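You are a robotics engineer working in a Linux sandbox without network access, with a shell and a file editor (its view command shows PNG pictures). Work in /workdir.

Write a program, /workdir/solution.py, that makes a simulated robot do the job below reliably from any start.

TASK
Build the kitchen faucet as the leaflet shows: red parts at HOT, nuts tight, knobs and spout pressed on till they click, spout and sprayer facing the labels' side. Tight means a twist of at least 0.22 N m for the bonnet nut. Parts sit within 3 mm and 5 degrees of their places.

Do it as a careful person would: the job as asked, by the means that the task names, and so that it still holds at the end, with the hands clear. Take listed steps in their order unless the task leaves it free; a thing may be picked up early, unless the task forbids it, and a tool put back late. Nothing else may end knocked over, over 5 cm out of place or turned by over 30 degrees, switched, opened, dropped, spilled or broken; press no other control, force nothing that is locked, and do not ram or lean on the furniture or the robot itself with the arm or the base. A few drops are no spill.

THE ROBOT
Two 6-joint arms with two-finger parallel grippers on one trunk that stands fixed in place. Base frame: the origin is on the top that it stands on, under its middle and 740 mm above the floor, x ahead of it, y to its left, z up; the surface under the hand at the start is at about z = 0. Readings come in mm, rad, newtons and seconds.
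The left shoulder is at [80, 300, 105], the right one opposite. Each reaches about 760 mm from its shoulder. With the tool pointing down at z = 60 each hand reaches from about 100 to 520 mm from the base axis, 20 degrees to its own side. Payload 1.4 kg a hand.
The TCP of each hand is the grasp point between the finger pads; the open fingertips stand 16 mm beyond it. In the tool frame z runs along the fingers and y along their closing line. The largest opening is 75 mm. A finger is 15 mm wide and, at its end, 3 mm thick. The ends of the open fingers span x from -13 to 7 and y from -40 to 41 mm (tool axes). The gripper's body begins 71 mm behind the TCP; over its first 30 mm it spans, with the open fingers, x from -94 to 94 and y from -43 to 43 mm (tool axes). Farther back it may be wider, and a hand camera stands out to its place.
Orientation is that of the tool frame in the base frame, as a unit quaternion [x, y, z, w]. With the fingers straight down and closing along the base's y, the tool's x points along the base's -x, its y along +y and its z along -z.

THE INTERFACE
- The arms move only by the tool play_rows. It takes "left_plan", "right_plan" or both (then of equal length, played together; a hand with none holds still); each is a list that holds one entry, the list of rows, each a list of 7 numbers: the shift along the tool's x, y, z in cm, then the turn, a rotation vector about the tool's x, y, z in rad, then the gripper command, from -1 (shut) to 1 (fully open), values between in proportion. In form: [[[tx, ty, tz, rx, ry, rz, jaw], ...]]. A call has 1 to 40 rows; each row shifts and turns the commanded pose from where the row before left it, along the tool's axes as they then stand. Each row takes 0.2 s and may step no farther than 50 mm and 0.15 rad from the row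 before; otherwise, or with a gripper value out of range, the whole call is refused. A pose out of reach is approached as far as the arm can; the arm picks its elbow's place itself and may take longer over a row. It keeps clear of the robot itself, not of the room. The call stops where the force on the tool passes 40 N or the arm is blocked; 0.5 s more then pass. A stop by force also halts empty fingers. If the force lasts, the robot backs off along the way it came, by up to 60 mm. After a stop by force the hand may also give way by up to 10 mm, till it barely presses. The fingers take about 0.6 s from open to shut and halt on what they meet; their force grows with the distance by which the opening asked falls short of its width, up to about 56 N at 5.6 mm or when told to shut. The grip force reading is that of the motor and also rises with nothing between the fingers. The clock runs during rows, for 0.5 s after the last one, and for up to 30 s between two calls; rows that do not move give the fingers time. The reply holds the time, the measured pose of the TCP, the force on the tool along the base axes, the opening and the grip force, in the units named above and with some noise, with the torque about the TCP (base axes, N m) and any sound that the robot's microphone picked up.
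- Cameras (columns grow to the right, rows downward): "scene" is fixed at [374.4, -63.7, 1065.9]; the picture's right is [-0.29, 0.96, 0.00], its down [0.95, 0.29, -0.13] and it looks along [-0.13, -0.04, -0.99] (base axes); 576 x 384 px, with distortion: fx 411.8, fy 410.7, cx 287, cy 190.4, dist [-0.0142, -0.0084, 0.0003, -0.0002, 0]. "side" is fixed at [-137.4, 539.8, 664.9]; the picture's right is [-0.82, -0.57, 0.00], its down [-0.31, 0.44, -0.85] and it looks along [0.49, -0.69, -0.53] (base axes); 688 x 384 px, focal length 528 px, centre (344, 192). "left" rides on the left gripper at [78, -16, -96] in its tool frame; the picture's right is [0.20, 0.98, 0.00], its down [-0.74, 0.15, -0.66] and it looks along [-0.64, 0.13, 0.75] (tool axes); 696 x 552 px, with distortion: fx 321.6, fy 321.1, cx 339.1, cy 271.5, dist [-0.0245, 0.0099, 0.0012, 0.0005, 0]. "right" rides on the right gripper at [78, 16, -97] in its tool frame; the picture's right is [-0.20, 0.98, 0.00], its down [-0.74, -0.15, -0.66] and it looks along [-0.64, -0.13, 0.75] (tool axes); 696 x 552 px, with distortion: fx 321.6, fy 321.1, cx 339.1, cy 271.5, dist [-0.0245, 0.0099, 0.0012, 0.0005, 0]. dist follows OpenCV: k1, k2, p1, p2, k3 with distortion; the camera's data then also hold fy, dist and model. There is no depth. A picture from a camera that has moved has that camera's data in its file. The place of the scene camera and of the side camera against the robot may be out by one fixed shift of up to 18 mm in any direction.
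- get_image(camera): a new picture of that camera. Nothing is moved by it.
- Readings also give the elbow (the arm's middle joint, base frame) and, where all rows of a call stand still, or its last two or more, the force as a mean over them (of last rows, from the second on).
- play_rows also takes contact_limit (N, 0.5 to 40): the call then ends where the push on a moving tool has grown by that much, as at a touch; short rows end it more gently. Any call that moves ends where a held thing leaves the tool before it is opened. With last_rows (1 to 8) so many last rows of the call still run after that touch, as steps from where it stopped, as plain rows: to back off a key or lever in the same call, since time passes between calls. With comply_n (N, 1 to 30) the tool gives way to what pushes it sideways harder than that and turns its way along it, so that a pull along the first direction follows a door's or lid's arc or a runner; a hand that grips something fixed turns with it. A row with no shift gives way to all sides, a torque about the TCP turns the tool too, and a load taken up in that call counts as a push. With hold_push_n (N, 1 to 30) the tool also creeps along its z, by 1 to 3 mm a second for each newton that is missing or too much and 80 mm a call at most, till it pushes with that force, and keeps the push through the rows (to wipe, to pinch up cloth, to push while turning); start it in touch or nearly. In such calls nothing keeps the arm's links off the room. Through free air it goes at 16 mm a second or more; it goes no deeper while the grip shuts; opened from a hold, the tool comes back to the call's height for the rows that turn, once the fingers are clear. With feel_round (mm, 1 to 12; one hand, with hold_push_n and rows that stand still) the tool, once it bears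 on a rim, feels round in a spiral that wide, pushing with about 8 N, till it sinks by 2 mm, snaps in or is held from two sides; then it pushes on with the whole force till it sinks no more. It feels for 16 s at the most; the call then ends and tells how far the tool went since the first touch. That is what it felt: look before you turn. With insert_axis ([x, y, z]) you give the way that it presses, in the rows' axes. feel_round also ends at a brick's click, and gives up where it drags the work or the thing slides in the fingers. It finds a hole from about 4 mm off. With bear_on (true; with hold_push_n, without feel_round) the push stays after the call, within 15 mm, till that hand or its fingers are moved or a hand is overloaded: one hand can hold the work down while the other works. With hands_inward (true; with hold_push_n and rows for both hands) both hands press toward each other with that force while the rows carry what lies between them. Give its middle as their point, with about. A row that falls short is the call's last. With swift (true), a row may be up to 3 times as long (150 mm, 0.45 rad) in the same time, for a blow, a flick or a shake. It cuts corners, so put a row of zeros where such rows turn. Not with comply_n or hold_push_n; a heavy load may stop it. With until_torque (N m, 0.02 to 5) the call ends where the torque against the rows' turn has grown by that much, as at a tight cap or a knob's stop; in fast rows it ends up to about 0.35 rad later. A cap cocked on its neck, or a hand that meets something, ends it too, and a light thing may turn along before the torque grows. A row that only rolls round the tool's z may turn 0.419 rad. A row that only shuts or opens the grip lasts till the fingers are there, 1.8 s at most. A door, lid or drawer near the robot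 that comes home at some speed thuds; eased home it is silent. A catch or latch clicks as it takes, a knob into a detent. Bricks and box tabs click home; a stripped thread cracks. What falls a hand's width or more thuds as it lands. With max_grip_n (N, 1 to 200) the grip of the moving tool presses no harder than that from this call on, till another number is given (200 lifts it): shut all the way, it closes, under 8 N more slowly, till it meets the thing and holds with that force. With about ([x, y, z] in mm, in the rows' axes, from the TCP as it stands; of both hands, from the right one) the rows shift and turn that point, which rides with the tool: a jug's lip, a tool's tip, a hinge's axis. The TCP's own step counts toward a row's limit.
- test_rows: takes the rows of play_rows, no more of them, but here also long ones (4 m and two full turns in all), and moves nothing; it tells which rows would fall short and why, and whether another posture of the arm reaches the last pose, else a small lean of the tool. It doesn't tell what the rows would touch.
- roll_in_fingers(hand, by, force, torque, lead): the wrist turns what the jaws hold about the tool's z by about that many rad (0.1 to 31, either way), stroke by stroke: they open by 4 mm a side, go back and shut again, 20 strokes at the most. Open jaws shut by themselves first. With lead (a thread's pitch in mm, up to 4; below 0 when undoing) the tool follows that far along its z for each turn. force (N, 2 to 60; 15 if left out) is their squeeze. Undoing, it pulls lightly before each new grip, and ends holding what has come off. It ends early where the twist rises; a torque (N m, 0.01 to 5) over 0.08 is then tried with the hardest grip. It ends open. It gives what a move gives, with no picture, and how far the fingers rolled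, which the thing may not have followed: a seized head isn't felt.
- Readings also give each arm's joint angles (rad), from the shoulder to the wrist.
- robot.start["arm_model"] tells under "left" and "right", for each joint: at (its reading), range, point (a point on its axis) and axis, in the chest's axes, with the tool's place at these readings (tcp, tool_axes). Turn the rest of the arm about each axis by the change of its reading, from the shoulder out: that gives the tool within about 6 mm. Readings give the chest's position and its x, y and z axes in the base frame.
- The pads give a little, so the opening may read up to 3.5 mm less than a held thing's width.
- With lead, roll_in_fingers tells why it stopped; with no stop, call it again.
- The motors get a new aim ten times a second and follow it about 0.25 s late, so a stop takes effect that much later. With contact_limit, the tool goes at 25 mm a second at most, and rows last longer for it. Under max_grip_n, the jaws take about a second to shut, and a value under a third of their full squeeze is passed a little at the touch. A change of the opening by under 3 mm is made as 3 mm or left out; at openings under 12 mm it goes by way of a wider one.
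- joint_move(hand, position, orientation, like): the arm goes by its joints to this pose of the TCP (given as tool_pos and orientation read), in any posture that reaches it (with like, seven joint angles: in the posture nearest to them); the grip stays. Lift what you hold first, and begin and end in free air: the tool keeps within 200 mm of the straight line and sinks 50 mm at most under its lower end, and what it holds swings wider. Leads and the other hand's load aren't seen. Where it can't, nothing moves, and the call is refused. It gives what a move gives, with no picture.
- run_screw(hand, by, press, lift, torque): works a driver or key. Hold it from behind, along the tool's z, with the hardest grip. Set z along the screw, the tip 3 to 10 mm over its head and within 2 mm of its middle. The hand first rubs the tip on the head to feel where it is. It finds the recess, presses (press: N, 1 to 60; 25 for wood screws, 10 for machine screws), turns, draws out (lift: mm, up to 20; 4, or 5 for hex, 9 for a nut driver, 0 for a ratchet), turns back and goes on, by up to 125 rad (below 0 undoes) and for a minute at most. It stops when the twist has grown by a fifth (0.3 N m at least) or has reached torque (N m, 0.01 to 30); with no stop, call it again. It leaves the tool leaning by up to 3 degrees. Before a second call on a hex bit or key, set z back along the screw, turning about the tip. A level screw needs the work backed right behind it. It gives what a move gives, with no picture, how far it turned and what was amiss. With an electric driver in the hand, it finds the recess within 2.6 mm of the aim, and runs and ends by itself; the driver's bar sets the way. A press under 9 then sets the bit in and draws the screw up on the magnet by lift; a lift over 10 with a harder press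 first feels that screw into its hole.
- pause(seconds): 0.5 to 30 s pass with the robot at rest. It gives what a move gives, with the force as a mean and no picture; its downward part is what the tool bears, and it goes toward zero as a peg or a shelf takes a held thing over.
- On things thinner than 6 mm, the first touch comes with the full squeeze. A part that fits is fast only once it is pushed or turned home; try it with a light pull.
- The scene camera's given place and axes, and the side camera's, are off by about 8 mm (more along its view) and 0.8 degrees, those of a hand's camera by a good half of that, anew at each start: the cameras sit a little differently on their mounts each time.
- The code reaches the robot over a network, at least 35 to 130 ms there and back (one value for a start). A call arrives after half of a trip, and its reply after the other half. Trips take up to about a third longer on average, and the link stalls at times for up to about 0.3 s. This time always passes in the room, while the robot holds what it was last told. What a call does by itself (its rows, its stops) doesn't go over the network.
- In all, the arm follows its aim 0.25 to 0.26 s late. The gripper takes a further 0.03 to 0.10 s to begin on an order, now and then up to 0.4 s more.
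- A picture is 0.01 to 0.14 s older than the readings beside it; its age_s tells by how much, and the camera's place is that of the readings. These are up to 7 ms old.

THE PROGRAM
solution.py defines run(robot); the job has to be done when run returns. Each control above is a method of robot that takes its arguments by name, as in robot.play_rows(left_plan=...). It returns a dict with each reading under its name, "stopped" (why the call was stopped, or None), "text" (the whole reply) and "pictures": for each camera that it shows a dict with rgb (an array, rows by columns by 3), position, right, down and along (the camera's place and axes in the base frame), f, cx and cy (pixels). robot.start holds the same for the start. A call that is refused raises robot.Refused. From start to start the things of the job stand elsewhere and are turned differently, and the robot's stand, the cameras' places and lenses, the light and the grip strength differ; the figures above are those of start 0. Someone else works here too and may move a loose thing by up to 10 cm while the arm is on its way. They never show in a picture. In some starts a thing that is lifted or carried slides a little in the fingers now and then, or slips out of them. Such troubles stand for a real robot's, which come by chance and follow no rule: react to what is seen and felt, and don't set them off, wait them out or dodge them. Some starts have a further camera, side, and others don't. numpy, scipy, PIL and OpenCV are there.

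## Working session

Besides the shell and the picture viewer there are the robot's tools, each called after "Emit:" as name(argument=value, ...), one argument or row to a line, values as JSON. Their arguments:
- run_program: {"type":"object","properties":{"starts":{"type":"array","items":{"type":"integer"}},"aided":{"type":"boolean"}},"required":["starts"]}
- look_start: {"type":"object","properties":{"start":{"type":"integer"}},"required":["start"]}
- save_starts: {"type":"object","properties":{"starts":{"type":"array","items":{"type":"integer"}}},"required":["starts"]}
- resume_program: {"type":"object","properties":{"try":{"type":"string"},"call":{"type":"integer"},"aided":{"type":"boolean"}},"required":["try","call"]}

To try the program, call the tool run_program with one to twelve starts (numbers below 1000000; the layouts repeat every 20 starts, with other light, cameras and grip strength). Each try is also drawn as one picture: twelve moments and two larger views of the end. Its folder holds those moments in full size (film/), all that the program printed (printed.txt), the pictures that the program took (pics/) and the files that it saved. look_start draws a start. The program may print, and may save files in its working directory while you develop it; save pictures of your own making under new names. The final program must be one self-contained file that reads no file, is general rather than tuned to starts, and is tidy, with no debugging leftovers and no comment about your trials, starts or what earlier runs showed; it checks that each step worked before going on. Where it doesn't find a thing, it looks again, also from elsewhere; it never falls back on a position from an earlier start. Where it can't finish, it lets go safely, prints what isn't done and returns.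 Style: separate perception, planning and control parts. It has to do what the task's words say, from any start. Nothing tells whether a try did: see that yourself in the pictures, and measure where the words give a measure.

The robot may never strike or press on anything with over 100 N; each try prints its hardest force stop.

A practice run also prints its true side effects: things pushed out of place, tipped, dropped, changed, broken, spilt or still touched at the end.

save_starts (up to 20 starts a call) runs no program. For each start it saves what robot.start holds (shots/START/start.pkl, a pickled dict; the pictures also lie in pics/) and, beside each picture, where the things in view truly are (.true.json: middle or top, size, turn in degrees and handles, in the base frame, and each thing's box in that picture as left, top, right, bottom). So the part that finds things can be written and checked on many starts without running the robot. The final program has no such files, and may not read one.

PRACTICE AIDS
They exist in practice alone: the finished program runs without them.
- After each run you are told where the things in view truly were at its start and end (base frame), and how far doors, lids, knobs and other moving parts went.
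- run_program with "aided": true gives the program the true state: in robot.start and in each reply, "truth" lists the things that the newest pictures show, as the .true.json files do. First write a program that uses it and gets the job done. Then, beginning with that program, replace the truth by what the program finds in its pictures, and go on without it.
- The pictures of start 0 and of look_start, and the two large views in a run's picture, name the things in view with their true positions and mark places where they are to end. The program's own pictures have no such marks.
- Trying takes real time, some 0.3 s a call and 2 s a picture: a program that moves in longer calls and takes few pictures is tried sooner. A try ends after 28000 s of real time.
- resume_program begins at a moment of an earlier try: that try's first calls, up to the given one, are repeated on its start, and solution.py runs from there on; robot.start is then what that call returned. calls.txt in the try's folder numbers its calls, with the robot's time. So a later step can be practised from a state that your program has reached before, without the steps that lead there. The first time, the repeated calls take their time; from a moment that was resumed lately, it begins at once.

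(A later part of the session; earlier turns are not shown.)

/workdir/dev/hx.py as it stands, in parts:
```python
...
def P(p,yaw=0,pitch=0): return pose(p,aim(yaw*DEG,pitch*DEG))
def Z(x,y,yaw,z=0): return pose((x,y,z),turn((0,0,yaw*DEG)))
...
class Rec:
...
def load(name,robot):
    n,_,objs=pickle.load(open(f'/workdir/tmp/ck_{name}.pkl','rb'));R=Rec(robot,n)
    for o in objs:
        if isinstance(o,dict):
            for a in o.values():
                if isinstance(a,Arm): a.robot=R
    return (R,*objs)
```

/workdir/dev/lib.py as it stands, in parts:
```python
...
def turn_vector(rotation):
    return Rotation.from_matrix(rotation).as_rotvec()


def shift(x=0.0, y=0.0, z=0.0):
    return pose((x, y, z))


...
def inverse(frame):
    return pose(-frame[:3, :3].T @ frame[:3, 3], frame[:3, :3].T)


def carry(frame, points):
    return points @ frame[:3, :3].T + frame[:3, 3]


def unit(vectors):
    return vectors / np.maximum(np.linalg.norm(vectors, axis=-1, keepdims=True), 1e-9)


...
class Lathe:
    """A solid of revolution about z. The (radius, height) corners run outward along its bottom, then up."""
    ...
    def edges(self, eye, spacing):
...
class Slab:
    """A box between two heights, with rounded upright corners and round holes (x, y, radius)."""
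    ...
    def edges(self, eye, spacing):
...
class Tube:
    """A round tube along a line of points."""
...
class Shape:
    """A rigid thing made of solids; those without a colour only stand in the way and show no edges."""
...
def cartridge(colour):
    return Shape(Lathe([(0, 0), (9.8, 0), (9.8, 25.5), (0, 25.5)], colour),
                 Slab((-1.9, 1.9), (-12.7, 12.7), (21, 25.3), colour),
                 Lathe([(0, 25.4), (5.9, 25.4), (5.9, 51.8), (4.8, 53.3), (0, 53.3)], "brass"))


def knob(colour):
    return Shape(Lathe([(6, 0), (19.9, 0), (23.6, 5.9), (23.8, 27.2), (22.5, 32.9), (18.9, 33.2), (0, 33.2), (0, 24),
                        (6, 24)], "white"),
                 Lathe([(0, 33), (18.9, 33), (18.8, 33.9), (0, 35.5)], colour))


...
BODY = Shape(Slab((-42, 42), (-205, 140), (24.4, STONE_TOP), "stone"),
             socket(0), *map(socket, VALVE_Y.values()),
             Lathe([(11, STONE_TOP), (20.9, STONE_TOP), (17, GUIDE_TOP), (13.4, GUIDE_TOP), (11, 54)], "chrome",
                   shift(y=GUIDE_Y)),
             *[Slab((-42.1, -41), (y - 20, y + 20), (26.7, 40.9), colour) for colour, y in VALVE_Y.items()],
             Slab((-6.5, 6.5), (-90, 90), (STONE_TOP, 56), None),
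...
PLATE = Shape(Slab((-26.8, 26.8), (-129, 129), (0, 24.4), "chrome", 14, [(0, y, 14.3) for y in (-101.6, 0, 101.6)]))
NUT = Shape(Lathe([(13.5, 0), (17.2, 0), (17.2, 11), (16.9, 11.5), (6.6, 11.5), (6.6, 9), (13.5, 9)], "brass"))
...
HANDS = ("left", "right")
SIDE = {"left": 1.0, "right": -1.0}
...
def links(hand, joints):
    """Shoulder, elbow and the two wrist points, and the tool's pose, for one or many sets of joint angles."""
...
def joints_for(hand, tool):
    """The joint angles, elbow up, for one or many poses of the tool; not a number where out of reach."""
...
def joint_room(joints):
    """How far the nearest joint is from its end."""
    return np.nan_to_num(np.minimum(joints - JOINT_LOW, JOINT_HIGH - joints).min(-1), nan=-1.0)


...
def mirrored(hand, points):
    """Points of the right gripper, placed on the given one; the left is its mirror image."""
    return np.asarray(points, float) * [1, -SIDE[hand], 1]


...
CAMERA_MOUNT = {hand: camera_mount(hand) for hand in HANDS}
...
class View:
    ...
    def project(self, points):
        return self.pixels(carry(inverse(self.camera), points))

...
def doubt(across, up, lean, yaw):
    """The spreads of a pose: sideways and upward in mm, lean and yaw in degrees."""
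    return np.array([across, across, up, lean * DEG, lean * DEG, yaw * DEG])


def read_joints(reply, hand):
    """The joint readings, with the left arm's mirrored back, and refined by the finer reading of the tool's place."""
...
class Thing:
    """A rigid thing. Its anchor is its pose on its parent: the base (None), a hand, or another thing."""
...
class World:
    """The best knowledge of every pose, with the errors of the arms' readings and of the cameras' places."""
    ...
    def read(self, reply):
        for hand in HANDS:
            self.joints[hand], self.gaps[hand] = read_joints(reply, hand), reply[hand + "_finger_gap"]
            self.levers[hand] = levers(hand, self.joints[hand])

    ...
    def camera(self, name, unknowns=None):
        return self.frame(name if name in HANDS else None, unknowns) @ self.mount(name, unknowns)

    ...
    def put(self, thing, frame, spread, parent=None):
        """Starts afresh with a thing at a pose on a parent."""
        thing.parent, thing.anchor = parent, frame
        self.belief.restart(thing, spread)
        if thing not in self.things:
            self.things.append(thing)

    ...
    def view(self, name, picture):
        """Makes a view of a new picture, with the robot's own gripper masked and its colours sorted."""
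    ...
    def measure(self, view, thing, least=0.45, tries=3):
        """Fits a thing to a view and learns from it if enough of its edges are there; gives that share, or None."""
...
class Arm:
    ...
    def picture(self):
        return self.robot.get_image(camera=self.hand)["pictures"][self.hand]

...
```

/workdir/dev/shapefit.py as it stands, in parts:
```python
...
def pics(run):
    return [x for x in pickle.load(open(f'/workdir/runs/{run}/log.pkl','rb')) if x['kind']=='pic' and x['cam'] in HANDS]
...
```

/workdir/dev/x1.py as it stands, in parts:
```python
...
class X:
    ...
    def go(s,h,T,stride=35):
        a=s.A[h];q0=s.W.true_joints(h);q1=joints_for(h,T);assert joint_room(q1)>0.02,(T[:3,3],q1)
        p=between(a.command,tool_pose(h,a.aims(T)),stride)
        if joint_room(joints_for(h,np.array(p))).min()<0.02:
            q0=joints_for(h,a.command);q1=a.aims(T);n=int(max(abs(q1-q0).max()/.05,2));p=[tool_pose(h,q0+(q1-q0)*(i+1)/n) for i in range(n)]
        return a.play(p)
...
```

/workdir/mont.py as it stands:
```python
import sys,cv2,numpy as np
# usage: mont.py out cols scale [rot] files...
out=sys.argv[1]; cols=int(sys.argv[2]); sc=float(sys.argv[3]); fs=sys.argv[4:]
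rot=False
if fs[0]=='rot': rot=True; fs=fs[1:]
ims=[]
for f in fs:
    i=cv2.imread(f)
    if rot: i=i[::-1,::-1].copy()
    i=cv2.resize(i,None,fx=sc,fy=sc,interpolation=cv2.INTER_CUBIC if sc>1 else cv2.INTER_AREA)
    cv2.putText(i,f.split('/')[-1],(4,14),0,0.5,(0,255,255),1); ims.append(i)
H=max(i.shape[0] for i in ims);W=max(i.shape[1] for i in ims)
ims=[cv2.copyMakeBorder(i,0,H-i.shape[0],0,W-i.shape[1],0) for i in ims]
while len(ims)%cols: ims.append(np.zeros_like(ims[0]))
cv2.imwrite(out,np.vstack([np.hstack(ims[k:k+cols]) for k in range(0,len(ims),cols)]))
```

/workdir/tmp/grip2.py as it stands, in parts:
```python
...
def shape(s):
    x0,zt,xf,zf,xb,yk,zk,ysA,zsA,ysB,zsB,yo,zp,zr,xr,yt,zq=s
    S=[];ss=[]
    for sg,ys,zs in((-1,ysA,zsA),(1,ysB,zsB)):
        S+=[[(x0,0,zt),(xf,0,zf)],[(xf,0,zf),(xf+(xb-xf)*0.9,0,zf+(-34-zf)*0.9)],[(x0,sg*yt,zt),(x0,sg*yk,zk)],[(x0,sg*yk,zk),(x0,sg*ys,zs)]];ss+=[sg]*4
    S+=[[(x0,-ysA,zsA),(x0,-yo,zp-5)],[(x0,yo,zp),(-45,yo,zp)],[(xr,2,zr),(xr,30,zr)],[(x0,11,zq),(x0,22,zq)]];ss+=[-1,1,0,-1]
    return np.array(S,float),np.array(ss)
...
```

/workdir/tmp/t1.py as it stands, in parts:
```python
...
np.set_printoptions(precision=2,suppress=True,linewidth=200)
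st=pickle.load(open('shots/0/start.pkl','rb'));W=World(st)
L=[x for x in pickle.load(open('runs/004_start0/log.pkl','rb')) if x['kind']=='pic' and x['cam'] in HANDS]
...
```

```bash
cd /workdir; python3 - <<'E'
import pickle,numpy as np
np.set_printoptions(precision=2,suppress=True,linewidth=200)
D=pickle.load(open('runs/020_start0/k.pkl','rb'))
for t,l,u,q in D:
    if t[0] in 'pt': print(t,(l*1e3).round(),u)
E
```

```text
touch [ 2.  5. -4. -1.  5. -0.] [-0.03 -0.08 -0.36 -0.29  0.03  0.01]
p3 [ 3. 10.  3. -8.  5.  2.] [-0.1   0.49  0.57 -0.12  0.12 -0.01]
p6 [  2.  16.  11. -21.   5.  -0.] [ 0.12  1.07  1.35 -0.11 -0.07  0.01]
p9 [  2.  22.  18. -35.   5.   2.] [ 0.03  1.55  1.92 -0.13  0.03  0.05]
p12 [  3.  28.  26. -47.   5.   2.] [-0.08  1.81  1.87 -0.58  0.13  0.01]
p15 [  3.  34.  33. -62.   5.   2.] [ 0.03  2.44  2.98 -0.27  0.07  0.08]
p18 [  3.  41.  41. -76.   5.   2.] [ 0.04  2.93  3.42 -0.51  0.13  0.02]
p21 [  2.  48.  47. -89.   5.   2.] [ 0.11  3.54  4.11 -0.6   0.05  0.05]
p24 [   2.   53.   55. -103.    5.    2.] [ 0.21  3.88  4.28 -0.95  0.06  0.04]
p27 [   3.   58.   62. -117.    6.    2.] [ 0.27  4.47  4.98 -1.   -0.04  0.07]
touch [   6.  112.  378. -454.   -4.   25.] [-0.1   0.15  0.98  0.31  0.05  0.16]
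p3 [   6.  122.  388. -475.   -4.   25.] [ 0.02  0.06  1.02  0.37 -0.08  0.24]
p6 [   6.  134.  398. -496.   -4.   25.] [ 0.02  0.02  0.88  0.3  -0.07  0.26]
p9 [   6.  146.  408. -518.   -4.   25.] [-0.06  0.17  1.17  0.46 -0.01  0.25]
p12 [   6.  159.  418. -541.   -4.   25.] [ 0.    0.2   1.21  0.43 -0.05  0.24]
p15 [   6.  174.  428. -565.   -4.   25.] [ 0.    0.18  1.18  0.37 -0.04  0.24]
p18 [   5.  188.  438. -590.   -3.   25.] [ 0.12  0.21  1.24  0.54 -0.12  0.29]
p21 [   6.  205.  447. -616.   -4.   25.] [-0.01  0.1   1.04  0.35 -0.01  0.18]
p24 [   6.  222.  457. -643.   -4.   25.] [ 0.02  0.12  1.04  0.35 -0.07  0.27]
p27 [   6.  240.  466. -671.   -4.   25.] [-0.08  0.04  1.06  0.52  0.    0.24]
p30 [   6.  261.  475. -699.   -4.   25.] [ 0.04  0.13  1.    0.28 -0.07  0.21]
p33 [   5.  282.  484. -729.   -4.   27.] [-0.08  0.16  1.14  0.46  0.02  0.24]
touch [ 2.  4.  1. -7.  6. -1.] [-0.17  0.04  0.1   0.04  0.12 -0.02]
p3 [ -4.  10.   8. -20.   1.  -3.] [-0.05  0.47  0.5  -0.08 -0.17  0.07]
p6 [ -4.  19.  16. -36.  -1.  -1.] [-0.33  1.07  1.19 -0.2  -0.28  0.11]
p9 [-10.  23.  23. -52. -12.   1.] [-0.48  1.45  1.62 -0.24 -0.41  0.15]
p12 [-20.  26.  31. -68. -25.   1.] [-0.81  2.03  2.1  -0.44 -0.45  0.2 ]
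p15 [-21.  32.  37. -86. -27.   1.] [-1.08  2.48  2.7  -0.41 -0.5   0.21]
p18 [ -23.   39.   43. -100.  -29.    8.] [-1.43  3.13  3.22 -0.67 -0.64  0.3 ]
p21 [ -26.   48.   49. -115.  -33.   11.] [-1.72  3.68  3.65 -0.88 -0.74  0.35]
```

```bash
cd /workdir
python3 - <<'E'
import json,glob,numpy as np
np.set_printoptions(precision=0,suppress=True,linewidth=200)
from collections import defaultdict
S=defaultdict(list)
for n in range(60):
    seen={}
    for f in glob.glob(f'shots/{n}/pics/*.true.json'):
        d=json.load(open(f));d=d if isinstance(d,list) else d.get('things',d)
        for t in d: seen[(t['name'],tuple(t.get('centre',t.get('top',[0]))))]=t
    for t in seen.values(): S[t['name']].append(t)
for k,v in S.items():
    c=np.array([t['centre'] for t in v]);print(k,len(v),c.min(0),c.max(0),v[0]['size'],v[0].get('foot_top_z'),sorted({int(t['yaw']) for t in v})[::5] if 'leaf' in k or 'holder' in k else '')
import pickle
print(np.array([pickle.load(open(f'shots/{n}/start.pkl','rb'))['pictures']['scene']['position'] for n in range(0,60,3)]).T)
E
python3 mont.py tmp/a.png 3 0.8 shots/{1,2,6,9,15,19}/pics/*scene.png shots/{3,4,5}/pics/*side.png 2>&1 | tail -1
```

```text
deck plate 60 [ 162. -220.   13.] [428.  60.  13.] [258.0, 54.0, 25.0] [0.0, 25.0] 
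red cartridge 60 [  63. -298.   27.] [487. 224.  27.] [26.0, 20.0, 54.0] [0.0, 54.0] 
blue cartridge 60 [  78. -138.   27.] [500. 222.  27.] [26.0, 20.0, 54.0] [0.0, 54.0] 
spout ring 60 [  73. -477.    8.] [278. -26.   8.] [42.0, 42.0, 15.0] [0.0, 15.0] 
side sprayer 60 [ 167. -627.   60.] [ 457. -293.   66.] [34.0, 49.0, 120.0] [0.0, 120.0] 
bonnet nut 120 [  26. -113.    6.] [486. 323.   6.] [35.0, 35.0, 12.0] [0.0, 12.0] 
red knob 60 [ 232. -144.   19.] [450. 239.  19.] [47.0, 47.0, 37.0] [0.0, 37.0] 
blue knob 60 [277. -58.  19.] [600. 287.  19.] [47.0, 47.0, 37.0] [0.0, 37.0] 
spout 60 [ 308. -484.  100.] [ 468. -193.  101.] [27.0, 145.0, 191.0] [3.0, 198.0] 
panel cover 60 [295. 145.  30.] [345. 445.  30.] [242.0, 160.0, 24.0] [18.0, 42.0] 
cover rest 60 [295. 145.   9.] [345. 445.   9.] [110.0, 236.0, 18.0] [0.0, 18.0] 
faucet leaflet 60 [ 558. -325.  133.] [615. -15. 133.] [420.0, 193.0, 265.0] [0.0, 265.0] [-96, -89]
parts holder 60 [ 232. -537.   15.] [ 402. -233.   15.] [70.0, 170.0, 30.0] [0.0, 30.0] [-115, -104, -90, -71]
panel leaflet 54 [564. 420. 133.] [614. 670. 133.] [420.0, 193.0, 265.0] [0.0, 265.0] [-90]
[[ 374.  -58. -103.  132.    5. -144.  100. -185.  -92.  186.  137.  -98.  -26.   44.   76.   51.  -49.   43.  100.  345.]
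 [ -64.  -72. -326. -279.   22.    4.   21. -109.  -49.  -79. -162.  -55. -320.  -62. -279.  252.   57.  182. -108.  -94.]
 [1066. 1008. 1276. 1391.  992. 1361. 1016. 1394.  998. 1149. 1410. 1069. 1318. 1416. 1010.  985. 1005.  954. 1029. 1404.]]
```

View /workdir/tmp/a.png

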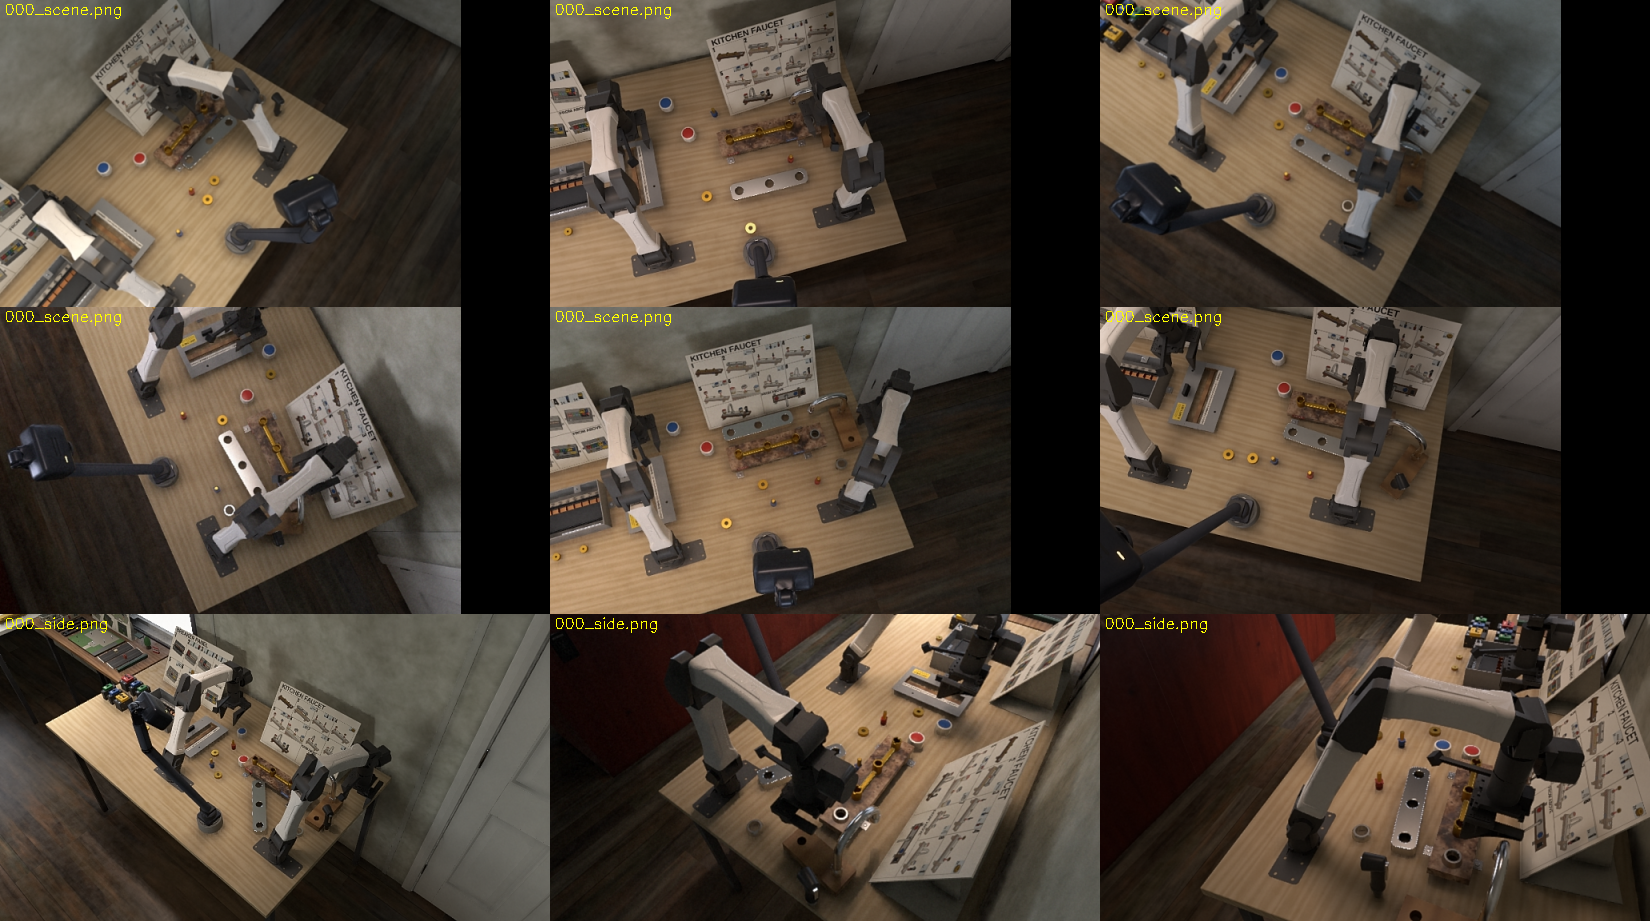

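```bash
cd /workdir && cat > solution.py <<'E'
import sys; sys.path.insert(0,'/workdir/dev')
from x1 import *
import re
def run(robot):
    R=Rec(robot);W=World(robot.start);A={h:Arm(R,W,h) for h in HANDS};x=X(R,W,A,{});h='left';a=A[h];D=[]
    def row(p,q): s=inverse(p)@q;return [*map(float,s[:3,3]/10),*map(float,turn_vector(s[:3,:3])),1.0]
    def probe(T0,T1,tag):
        t=robot.test_rows(left_plan=[[row(a.command,T0),row(T0,T1)]])['text'];D.append((T0,T1,t));
        if len(D)<4: print(tag,t[:500])
    x.go(h,P([330,250,180],0,25))
    def pol(sw,r,z,yaw,p): return P([60+r*np.cos(sw*DEG),300+r*np.sin(sw*DEG),z],sw+yaw,p)
    for z in (20,90,160,260):
        for p in (0,10,20,35,50):
            for yaw in (0,50,100):
                T0=pol(-20,300,z,yaw,p)
                if joint_room(joints_for(h,T0))>0.02: probe(T0,pol(-20,40,z,yaw,p),(z,p,yaw))
    for xx in (-20,26,63,100):
        for z in (20,90,200):
            for p,yaw in ((10,0),(10,60),(10,-60),(30,0)):
                T0=P([xx,110,z],-90+yaw,p)
                if joint_room(joints_for(h,T0))>0.02: probe(T0,P([xx,-70,z],-90+yaw,p),(xx,z))
    pickle.dump(D,open('probe.pkl','wb'))
    x.go(h,P([250,200,230],-40,35));V=[]
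    for T in (P([200,130,200],-100,30),P([110,90,200],-110,30),P([170,60,160],-130,20)):
        x.go(h,T);V.append((a.picture(),W.joints.copy()))
    x.go(h,P([260,60,260],-90,50));V.append((a.picture(),W.joints.copy()))
    pickle.dump(V,open('pics.pkl','wb'))
E
```

```text
(no output)
```

Emit:
run_program(
  starts=[0],
)

```text
start 0: the program ran to its end; ended at 20 s after 95 calls; force stops 0; side effects: none; picture: runs/021_start0/film.png
truly, at the start (base frame, mm): deck plate middle [219.0, -155.0, 13.0], turned 130.0 degrees; red cartridge middle [63.0, -55.0, 27.0], turned 13.0 degrees; blue cartridge middle [349.0, 22.0, 27.0], turned -97.0 degrees; spout ring middle [233.0, -355.0, 8.0], turned -36.0 degrees; side sprayer middle [457.0, -458.0, 60.0], turned 77.0 degrees; bonnet nut middle [249.0, 62.0, 6.0], turned -86.0 degrees; red knob middle [441.0, -144.0, 19.0], turned -178.0 degrees; bonnet nut middle [363.0, 127.0, 6.0], turned -76.0 degrees; blue knob middle [452.0, 14.0, 19.0], turned 61.0 degrees; spout middle [352.0, -420.0, 101.0], turned 162.0 degrees; panel cover middle [345.0, 245.0, 30.0], turned -180.0 degrees; cover rest middle [345.0, 245.0, 9.0], turned -90.0 degrees; faucet leaflet middle [615.0, -228.0, 133.0], turned -91.0 degrees; parts holder middle [281.0, -461.0, 15.0], turned -108.0 degrees; panel leaflet middle [614.0, 520.0, 133.0], turned -90.0 degrees
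truly, at the end (base frame, mm): deck plate middle [219.0, -155.0, 13.0], turned 130.0 degrees; red cartridge middle [63.0, -55.0, 27.0], turned 13.0 degrees; blue cartridge middle [349.0, 22.0, 27.0], turned -97.0 degrees; spout ring middle [233.0, -355.0, 8.0], turned -36.0 degrees; side sprayer middle [457.0, -458.0, 60.0], turned 77.0 degrees; bonnet nut middle [249.0, 62.0, 6.0], turned -86.0 degrees; red knob middle [441.0, -144.0, 19.0], turned -178.0 degrees; bonnet nut middle [363.0, 127.0, 6.0], turned -76.0 degrees; blue knob middle [452.0, 14.0, 19.0], turned 61.0 degrees; spout middle [352.0, -420.0, 101.0], turned 162.0 degrees; faucet leaflet middle [615.0, -228.0, 133.0], turned -91.0 degrees; parts holder middle [281.0, -461.0, 15.0], turned -108.0 degrees; panel cover middle [345.0, 245.0, 30.0], turned -180.0 degrees; cover rest middle [345.0, 245.0, 9.0], turned -90.0 degrees
(20, 0, 0) left hand would fall short: row 2 (row 2: the arm would meet the robot's body; short by 124.0 mm and 0.0 rad; no clear posture reaches the last pose from here)
(20, 0, 50) left hand would fall short: row 2 (row 2: the arm would meet the robot's body; short by 66.0 mm and 0.0 rad; no clear posture reaches the last pose from here)
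(20, 0, 100) left hand would fall short: row 2 (row 2: the arm would meet the robot's body; short by 93.0 mm and 0.0 rad; no clear posture reaches the last pose from here)
```

```bash
cd /workdir; cat > tmp/p.py <<'E'
import sys,pickle,re;sys.path.insert(0,'/workdir/dev')
from hx import *
D=pickle.load(open('runs/021_start0/probe.pkl','rb'));out=[]
for T0,T1,t in D:
    m=re.findall(r'row (\d): (.*?); short by ([\d.]+) mm',t)
    p=np.degrees(np.arccos(-T0[2,2]));
    if not m: print('free',T0[:3,3],round(p));out.append((T1,'free'));continue
    if m[0][0]=='1': print('row1',T0[:3,3],round(p),m[0]);continue
    d=float(m[0][2]);u=unit(T0[:3,3]-T1[:3,3]);T=shift(*u*d)@T1;q=joints_for('left',T)
    out.append((T,m[0][1]))
    print(T[:3,3].round(),round(p),'r',round(np.hypot(T[0,3]-60,T[1,3]-300)),q,round(float(joint_room(q)),2),m[0][1][-16:])
pickle.dump(out,open('tmp/bounds.pkl','wb'))
V=pickle.load(open('runs/021_start0/pics.pkl','rb'))
cv2.imwrite('tmp/a.png',np.vstack([np.hstack([v[0]['rgb'][::-1,::-1,::-1] for v in V[k:k+2]]) for k in (0,2)]))
E
python3 tmp/p.py
```

```text
[214. 244.  20.] 0 r 164 [-0.35 -0.16  2.4   0.9   1.57 -0.  ] 0.64 the robot's body
[160. 264.  20.] 0 r 106 [-0.1  -0.48  2.61  1.01  1.57 -0.63] 0.45 the robot's body
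[185. 255.  20.] 0 r 133 [-0.02 -0.51  2.62  1.03  1.57 -1.41] 0.43 the robot's body
[236. 236.  20.] 10 r 187 [-0.35 -0.25  2.45  0.76  1.57  0.  ] 0.6 the robot's body
[172. 259.  20.] 10 r 119 [-0.26 -0.58  2.64  0.96  1.45 -0.78] 0.42 the robot's body
[187. 254.  20.] 10 r 135 [-0.24 -0.51  2.6   1.06  1.4  -1.64] 0.42 the robot's body
[247. 232.  20.] 20 r 199 [-0.35 -0.38  2.55  0.62  1.57 -0.  ] 0.5 the robot's body
[179. 257.  20.] 20 r 127 [-0.45 -0.68  2.67  0.94  1.28 -0.94] 0.38 the robot's body
[184. 255.  20.] 20 r 132 [-0.46 -0.46  2.58  1.12  1.24 -1.88] 0.18 the robot's body
[250. 231.  20.] 35 r 202 [-0.35 -0.66  2.76  0.43  1.57  0.  ] 0.3 the robot's body
[183. 255.  20.] 35 r 131 [-0.8  -0.73  2.73  0.98  0.98 -1.28] 0.32 the robot's body
[271. 223.  20.] 35 r 225 [-0.59  0.07  2.22  1.13  1.02 -2.07] -0.01 at the shoulder)
[247. 232.  20.] 50 r 199 [-0.35 -1.04  2.97  0.33  1.57 -0.  ] 0.08 the robot's body
[181. 256.  20.] 50 r 129 [-1.21 -0.55  2.76  1.13  0.71 -1.82] 0.24 the robot's body
[169. 260.  90.] 0 r 116 [-0.35 -0.44  2.3   1.28  1.57 -0.  ] 0.26 the robot's body
[157. 265.  90.] 0 r 103 [-0.1  -0.54  2.36  1.33  1.57 -0.62] 0.21 the robot's body
[174. 259.  90.] 0 r 121 [ 0.02 -0.61  2.38  1.36  1.57 -1.38] 0.17 the robot's body
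[194. 251.  90.] 10 r 143 [-0.35 -0.5   2.32  1.15  1.57 -0.  ] 0.39 the robot's body
[161. 263.  90.] 10 r 108 [-0.25 -0.66  2.39  1.29  1.45 -0.77] 0.24 the robot's body
[173. 259.  90.] 10 r 120 [-0.23 -0.62  2.37  1.4   1.4  -1.63] 0.14 the robot's body
[223. 241.  90.] 20 r 173 [-0.35 -0.56  2.36  0.99  1.57 -0.  ] 0.55 the robot's body
[164. 262.  90.] 20 r 111 [-0.47 -0.76  2.42  1.28  1.28 -0.96] 0.25 the robot's body
[170. 260.  90.] 20 r 117 [-0.48 -0.57  2.35  1.47  1.24 -1.89] 0.06 the robot's body
[257. 228.  90.] 35 r 210 [-0.35 -0.67  2.48  0.72  1.57  0.  ] 0.57 the robot's body
[175. 258.  90.] 35 r 122 [-0.85 -0.78  2.46  1.32  0.97 -1.33] 0.22 the robot's body
[271. 223.  90.] 35 r 225 [-0.59 -0.02  2.02  1.42  1.02 -2.07] -0.01 at the shoulder)
[268. 224.  90.] 50 r 221 [-0.35 -0.9   2.68  0.49  1.57 -0.  ] 0.38 the robot's body
[190. 253.  90.] 50 r 138 [-1.15 -0.64  2.5   1.4   0.7  -1.72] 0.14 the robot's body
[175. 258. 160.] 0 r 122 [-0.35 -0.39  2.    1.54  1.57 -0.  ] 0.0 at the shoulder)
[186. 254. 160.] 0 r 134 [-0.14 -0.39  2.    1.54  1.57 -0.67] -0.0 at the shoulder)
[219. 242. 160.] 0 r 169 [-0.09 -0.39  2.    1.53  1.57 -1.48] 0.0 at the shoulder)
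[143. 270. 160.] 10 r 88 [-0.35 -0.67  2.11  1.53  1.57  0.  ] 0.0 at the shoulder)
[163. 262. 160.] 10 r 110 [-0.26 -0.6   2.08  1.53  1.45 -0.77] 0.0 at the shoulder)
[240. 234. 160.] 10 r 192 [-0.27 -0.29  1.91  1.54  1.4  -1.67] -0.0 at the shoulder)
[125. 276. 160.] 20 r 69 [-0.35 -0.9   2.16  1.53  1.57 -0.  ] 0.0 at the shoulder)
[158. 264. 160.] 20 r 104 [-0.47 -0.71  2.12  1.54  1.28 -0.97] -0.0 at the shoulder)
[106. 283. 160.] 35 r 49 [ 2.79 -0.85  2.24  2.36  1.57 -3.14] -1.08 at the shoulder)
[177. 257. 160.] 35 r 125 [-0.83 -0.7   2.16  1.54  0.98 -1.31] 0.0 at the shoulder)
[227. 239. 160.] 50 r 178 [-0.35 -1.03  2.4   0.9   1.57 -0.  ] 0.51 the robot's body
[205. 247. 160.] 50 r 154 [-1.05 -0.6   2.2   1.54  0.7  -1.57] -0.0 at the shoulder)
[168. 261. 260.] 35 r 115 [-0.35 -0.75  1.74  1.54  1.57 -0.  ] 0.0 at the shoulder)
[291. 216. 260.] 35 r 246 [-0.56 -0.18  1.46  1.54  1.04 -1.  ] -0.01 at the shoulder)
[117. 279. 260.] 50 r 61 [ 2.79 -0.58  1.89  2.71  1.57 -3.14] -1.18 at the shoulder)
[267. 225. 260.] 50 r 220 [-0.8  -0.35  1.67  1.54  0.73 -1.2 ] -0.0 at the shoulder)
row1 [-20. 110.  20.] 10 ('1', "the arm would meet the robot's body", '31.0')
row1 [-20. 110.  20.] 10 ('1', "the arm would meet the robot's body", '14.0')
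row1 [-20. 110.  20.] 10 ('1', "the arm would meet the robot's body", '209.0')
row1 [-20. 110.  20.] 30 ('1', "the arm would meet the robot's body", '223.0')
row1 [-20. 110.  90.] 10 ('1', "the arm would meet the robot's body", '19.0')
[-20. 110.  90.] 10 r 206 [-1.9  -0.25  2.16  1.2   1.4  -1.37] 0.34 the robot's body
row1 [-20. 110.  90.] 10 ('1', "the arm would meet the robot's body", '14.0')
[-20.  71.  90.] 30 r 243 [-1.98 -0.41  2.32  0.74  1.37 -0.36] 0.6 the robot's body
[-20. 104. 200.] 10 r 212 [-1.93 -0.18  1.67  1.49  1.51 -0.36] 0.05 the robot's body
row1 [-20. 110. 200.] 10 ('1', "the arm would meet the robot's body", '6.0')
[-20.  76. 200.] 30 r 238 [-1.99 -0.38  1.86  1.17  1.37 -0.37] 0.36 the robot's body
row1 [ 26. 110.  20.] 10 ('1', "the arm would meet the robot's body", '16.0')
[ 26. 105.  20.] 10 r 198 [-1.68 -0.21  2.42  0.86  1.41 -1.15] 0.64 the robot's body
row1 [ 26. 110.  20.] 10 ('1', "the arm would meet the robot's body", '24.0')
row1 [ 26. 110.  20.] 30 ('1', "the arm would meet the robot's body", '202.0')
[ 26. 104.  90.] 10 r 199 [-1.73 -0.27  2.18  1.06  1.54 -0.16] 0.48 the robot's body
[26. 74. 90.] 10 r 229 [-1.66 -0.16  2.09  1.14  1.41 -1.13] 0.4 the robot's body
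[ 26. 112.  90.] 10 r 191 [-1.8  -0.31  2.2   1.12  1.7   0.81] 0.41 the robot's body
[26. 76. 90.] 30 r 227 [-1.76 -0.5   2.37  0.75  1.48 -0.16] 0.68 the robot's body
[ 26.  21. 200.] 10 r 281 [-1.69  0.08  1.42  1.46  1.55 -0.11] 0.07 the robot's body
[ 26.  24. 200.] 30 r 278 [-1.72 -0.25  1.78  1.09  1.5  -0.13] 0.44 the robot's body
row1 [ 63. 110.  20.] 10 ('1', "the arm would meet the robot's body", '124.0')
[63. 87. 20.] 10 r 213 [-1.5  -0.14  2.37  0.82  1.43 -0.97] 0.69 the robot's body
row1 [ 63. 110.  20.] 10 ('1', "the arm would meet the robot's body", '6.0')
row1 [ 63. 110.  20.] 30 ('1', "the arm would meet the robot's body", '176.0')
[63. 49. 90.] 10 r 251 [-1.56 -0.07  2.01  1.02  1.57  0.01] 0.52 the robot's body
[63. -2. 90.] 10 r 302 [-1.52  0.12  1.82  1.11  1.42 -0.99] 0.43 the robot's body
[63. 50. 90.] 10 r 250 [-1.61 -0.07  2.02  1.11  1.72  1.  ] 0.43 the robot's body
row1 [ 63. 110.  90.] 30 ('1', "the arm would meet the robot's body", '96.0')
[ 63. -50. 200.] 10 r 350 [-1.56  0.38  1.05  1.54  1.57  0.01] -0.0 at the shoulder)
free [ 63. 110. 200.] 30
[100.  53.  20.] 10 r 250 [-1.42  0.01  2.23  0.73  1.6   0.15] 0.81 the robot's body
[100.   1.  20.] 10 r 302 [-1.4   0.19  2.02  0.81  1.44 -0.87] 0.72 the robot's body
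[100.  53.  20.] 10 r 250 [-1.46  0.    2.23  0.84  1.73  1.15] 0.7 the robot's body
row1 [100. 110.  20.] 30 ('1', "the arm would meet the robot's body", '143.0')
free [100. 110.  90.] 10
[100. -17.  90.] 10 r 320 [-1.41  0.19  1.74  1.1   1.44 -0.88] 0.43 the robot's body
free [100. 110.  90.] 10
row1 [100. 110.  90.] 30 ('1', "the arm would meet the robot's body", '51.0')
[100. -47. 200.] 10 r 349 [-1.46  0.37  1.06  1.54  1.59  0.11] -0.0 at the shoulder)
free [100. 110. 200.] 30
```

View /workdir/tmp/a.png

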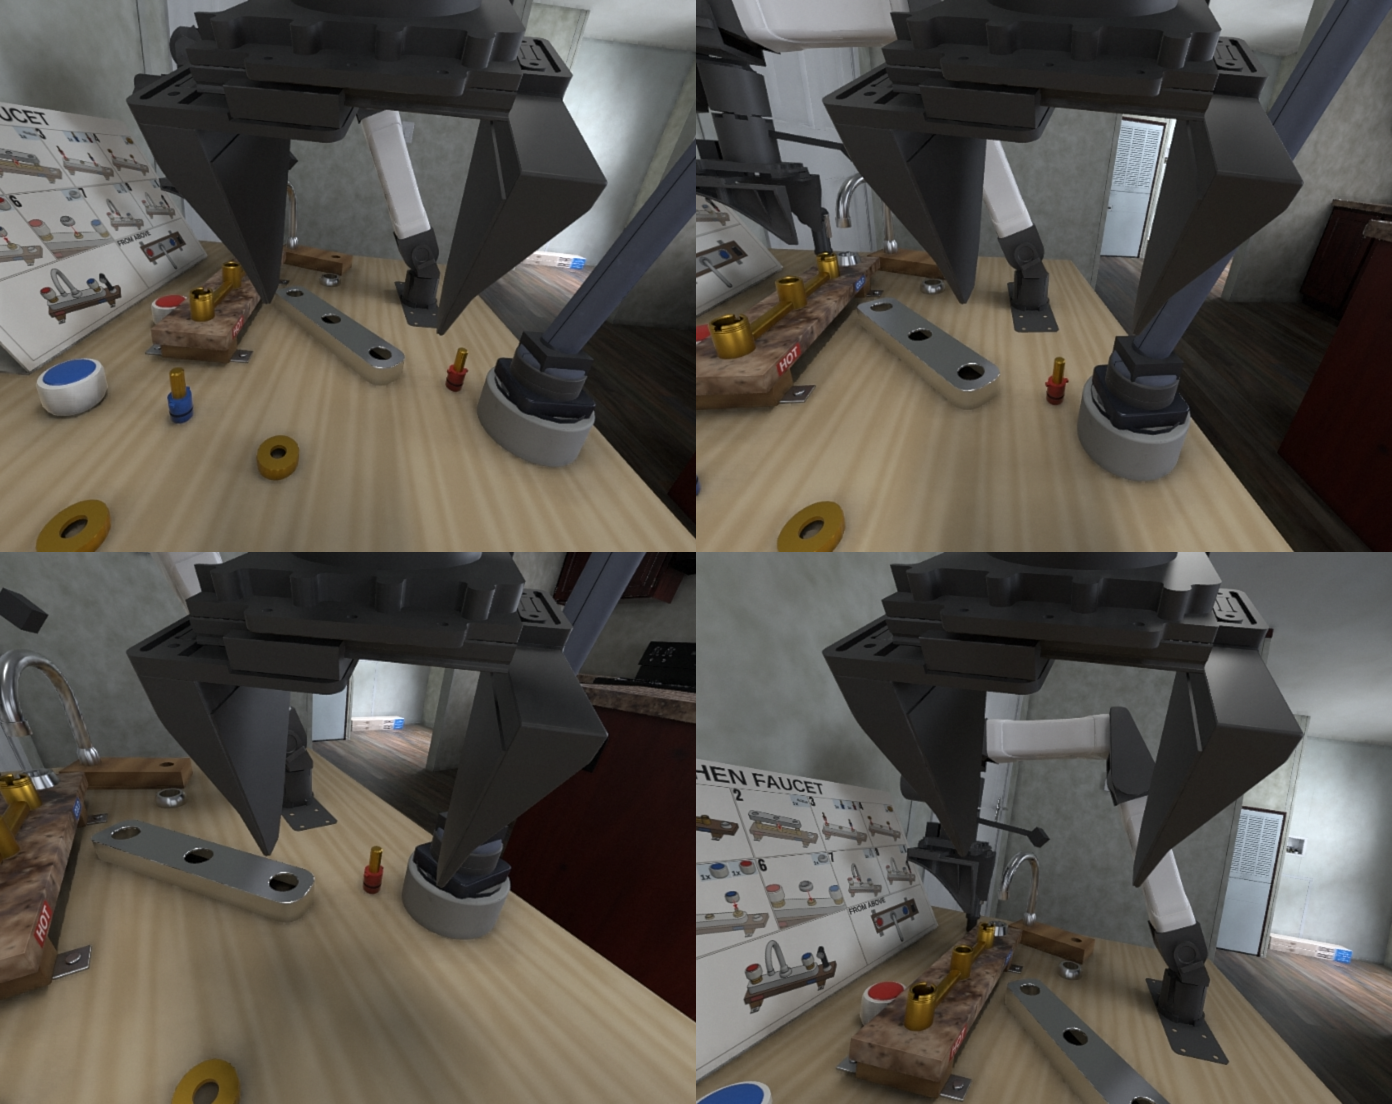

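```bash
cd /workdir; cat > tmp/p2.py <<'E'
import sys,pickle,re;sys.path.insert(0,'/workdir/dev')
from hx import *
st=pickle.load(open('shots/0/start.pkl','rb'));V=pickle.load(open('runs/021_start0/pics.pkl','rb'))
W=World(st);T={}
for n,(sh,F) in dict(body=(BODY,Z(375,-195.25,0)),plate=(PLATE,Z(219,-155,40)),rc=(cartridge('red'),Z(63,-55,103)),bc=(cartridge('blue'),Z(349,22,-7)),n1=(NUT,Z(249,62,0)),bk=(knob('blue'),Z(452,14,0))).items():
    T[n]=Thing(n,sh);W.put(T[n],F,doubt(.5,.05,.05,.5))
vs=[]
for k in range(2):
  vs=[]
  for p,j in V:
    v=W.view('left',p);print([(n,(lambda u:u and round(u,2))(W.measure(v,t))) for n,t in T.items()] if k else '',end='');[W.measure(v,t) for t in T.values()] if not k else 0;vs.append(v)
v=W.view('side',st['pictures']['side']);[W.measure(v,T[n]) for n in ('plate','bk','n1','body')];vs.append(v)
v=W.view('scene',st['pictures']['scene']);[W.measure(v,T[n]) for n in ('plate','bk','n1')];vs.append(v)
pickle.dump((vs,W.joints),open('tmp/mastviews.pkl','wb'))
E
python3 tmp/p2.py >/dev/null; cat > tmp/p3.py <<'E'
import sys,pickle,re;sys.path.insert(0,'/workdir/dev')
from hx import *
vs,J=pickle.load(open('tmp/mastviews.pkl','rb'))
exec(open('tmp/robotshape.py').read())
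ims=[]
for v in [vs[k] for k in (1,3,4,5)]:
    im=cv2.convertScaleAbs(v.rgb[...,::-1],alpha=1.8)
    for sh,F in SH:
        pts=carry(F,sh.edges(carry(inverse(F),v.camera[:3,3]),4)[0]);pts=pts[carry(inverse(v.camera),pts)[:,2]>30]
        for u in v.project(pts): cv2.circle(im,tuple(np.round(u).astype(int)),0,(0,255,0),-1)
    im=im[::-1,::-1] if v.name in HANDS else im
    ims.append(cv2.copyMakeBorder(im,0,552-im.shape[0],0,696-im.shape[1],0))
cv2.imwrite('tmp/a.png',np.vstack([np.hstack(ims[k:k+2]) for k in (0,2)]))
E
cat > tmp/robotshape.py <<'E'
c='black'
SH=[(Shape(Lathe([(0,0),(45,0),(45,35),(0,35)],c),Lathe([(0,35),(36,35),(30,90),(0,90)],c),Tube([(0,0,80),(-150,0,330)],16,c)),shift(-5,0,0))]
for h in HANDS:
    SH.append((Shape(Lathe([(0,0),(37,0),(37,130),(0,130)],c),Slab((-36,36),(-100,100),(0,4),c)),shift(60,300*SIDE[h],0)))
    p,T=links(h,J[h]) if h=='right' else links(h,read_joints(pickle.load(open('shots/0/start.pkl','rb')),h))
    SH.append((Shape(Tube(p[:2],30,c),Tube(p[1:3]+[0,0,0],35,c),Tube(p[2:],35,c)),np.eye(4)))
    SH.append((Shape(Tube([(-44,0,-85),(-44,0,-200)],30,c),Tube(mirrored(h,[(-20,0,-130),(78,17,-108)]),6,c),Slab((-21,21),(-21,21),(-23,0),c,frame=CAMERA_MOUNT[h])),T))
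E
python3 tmp/p3.py
```

```text
(no output)
```

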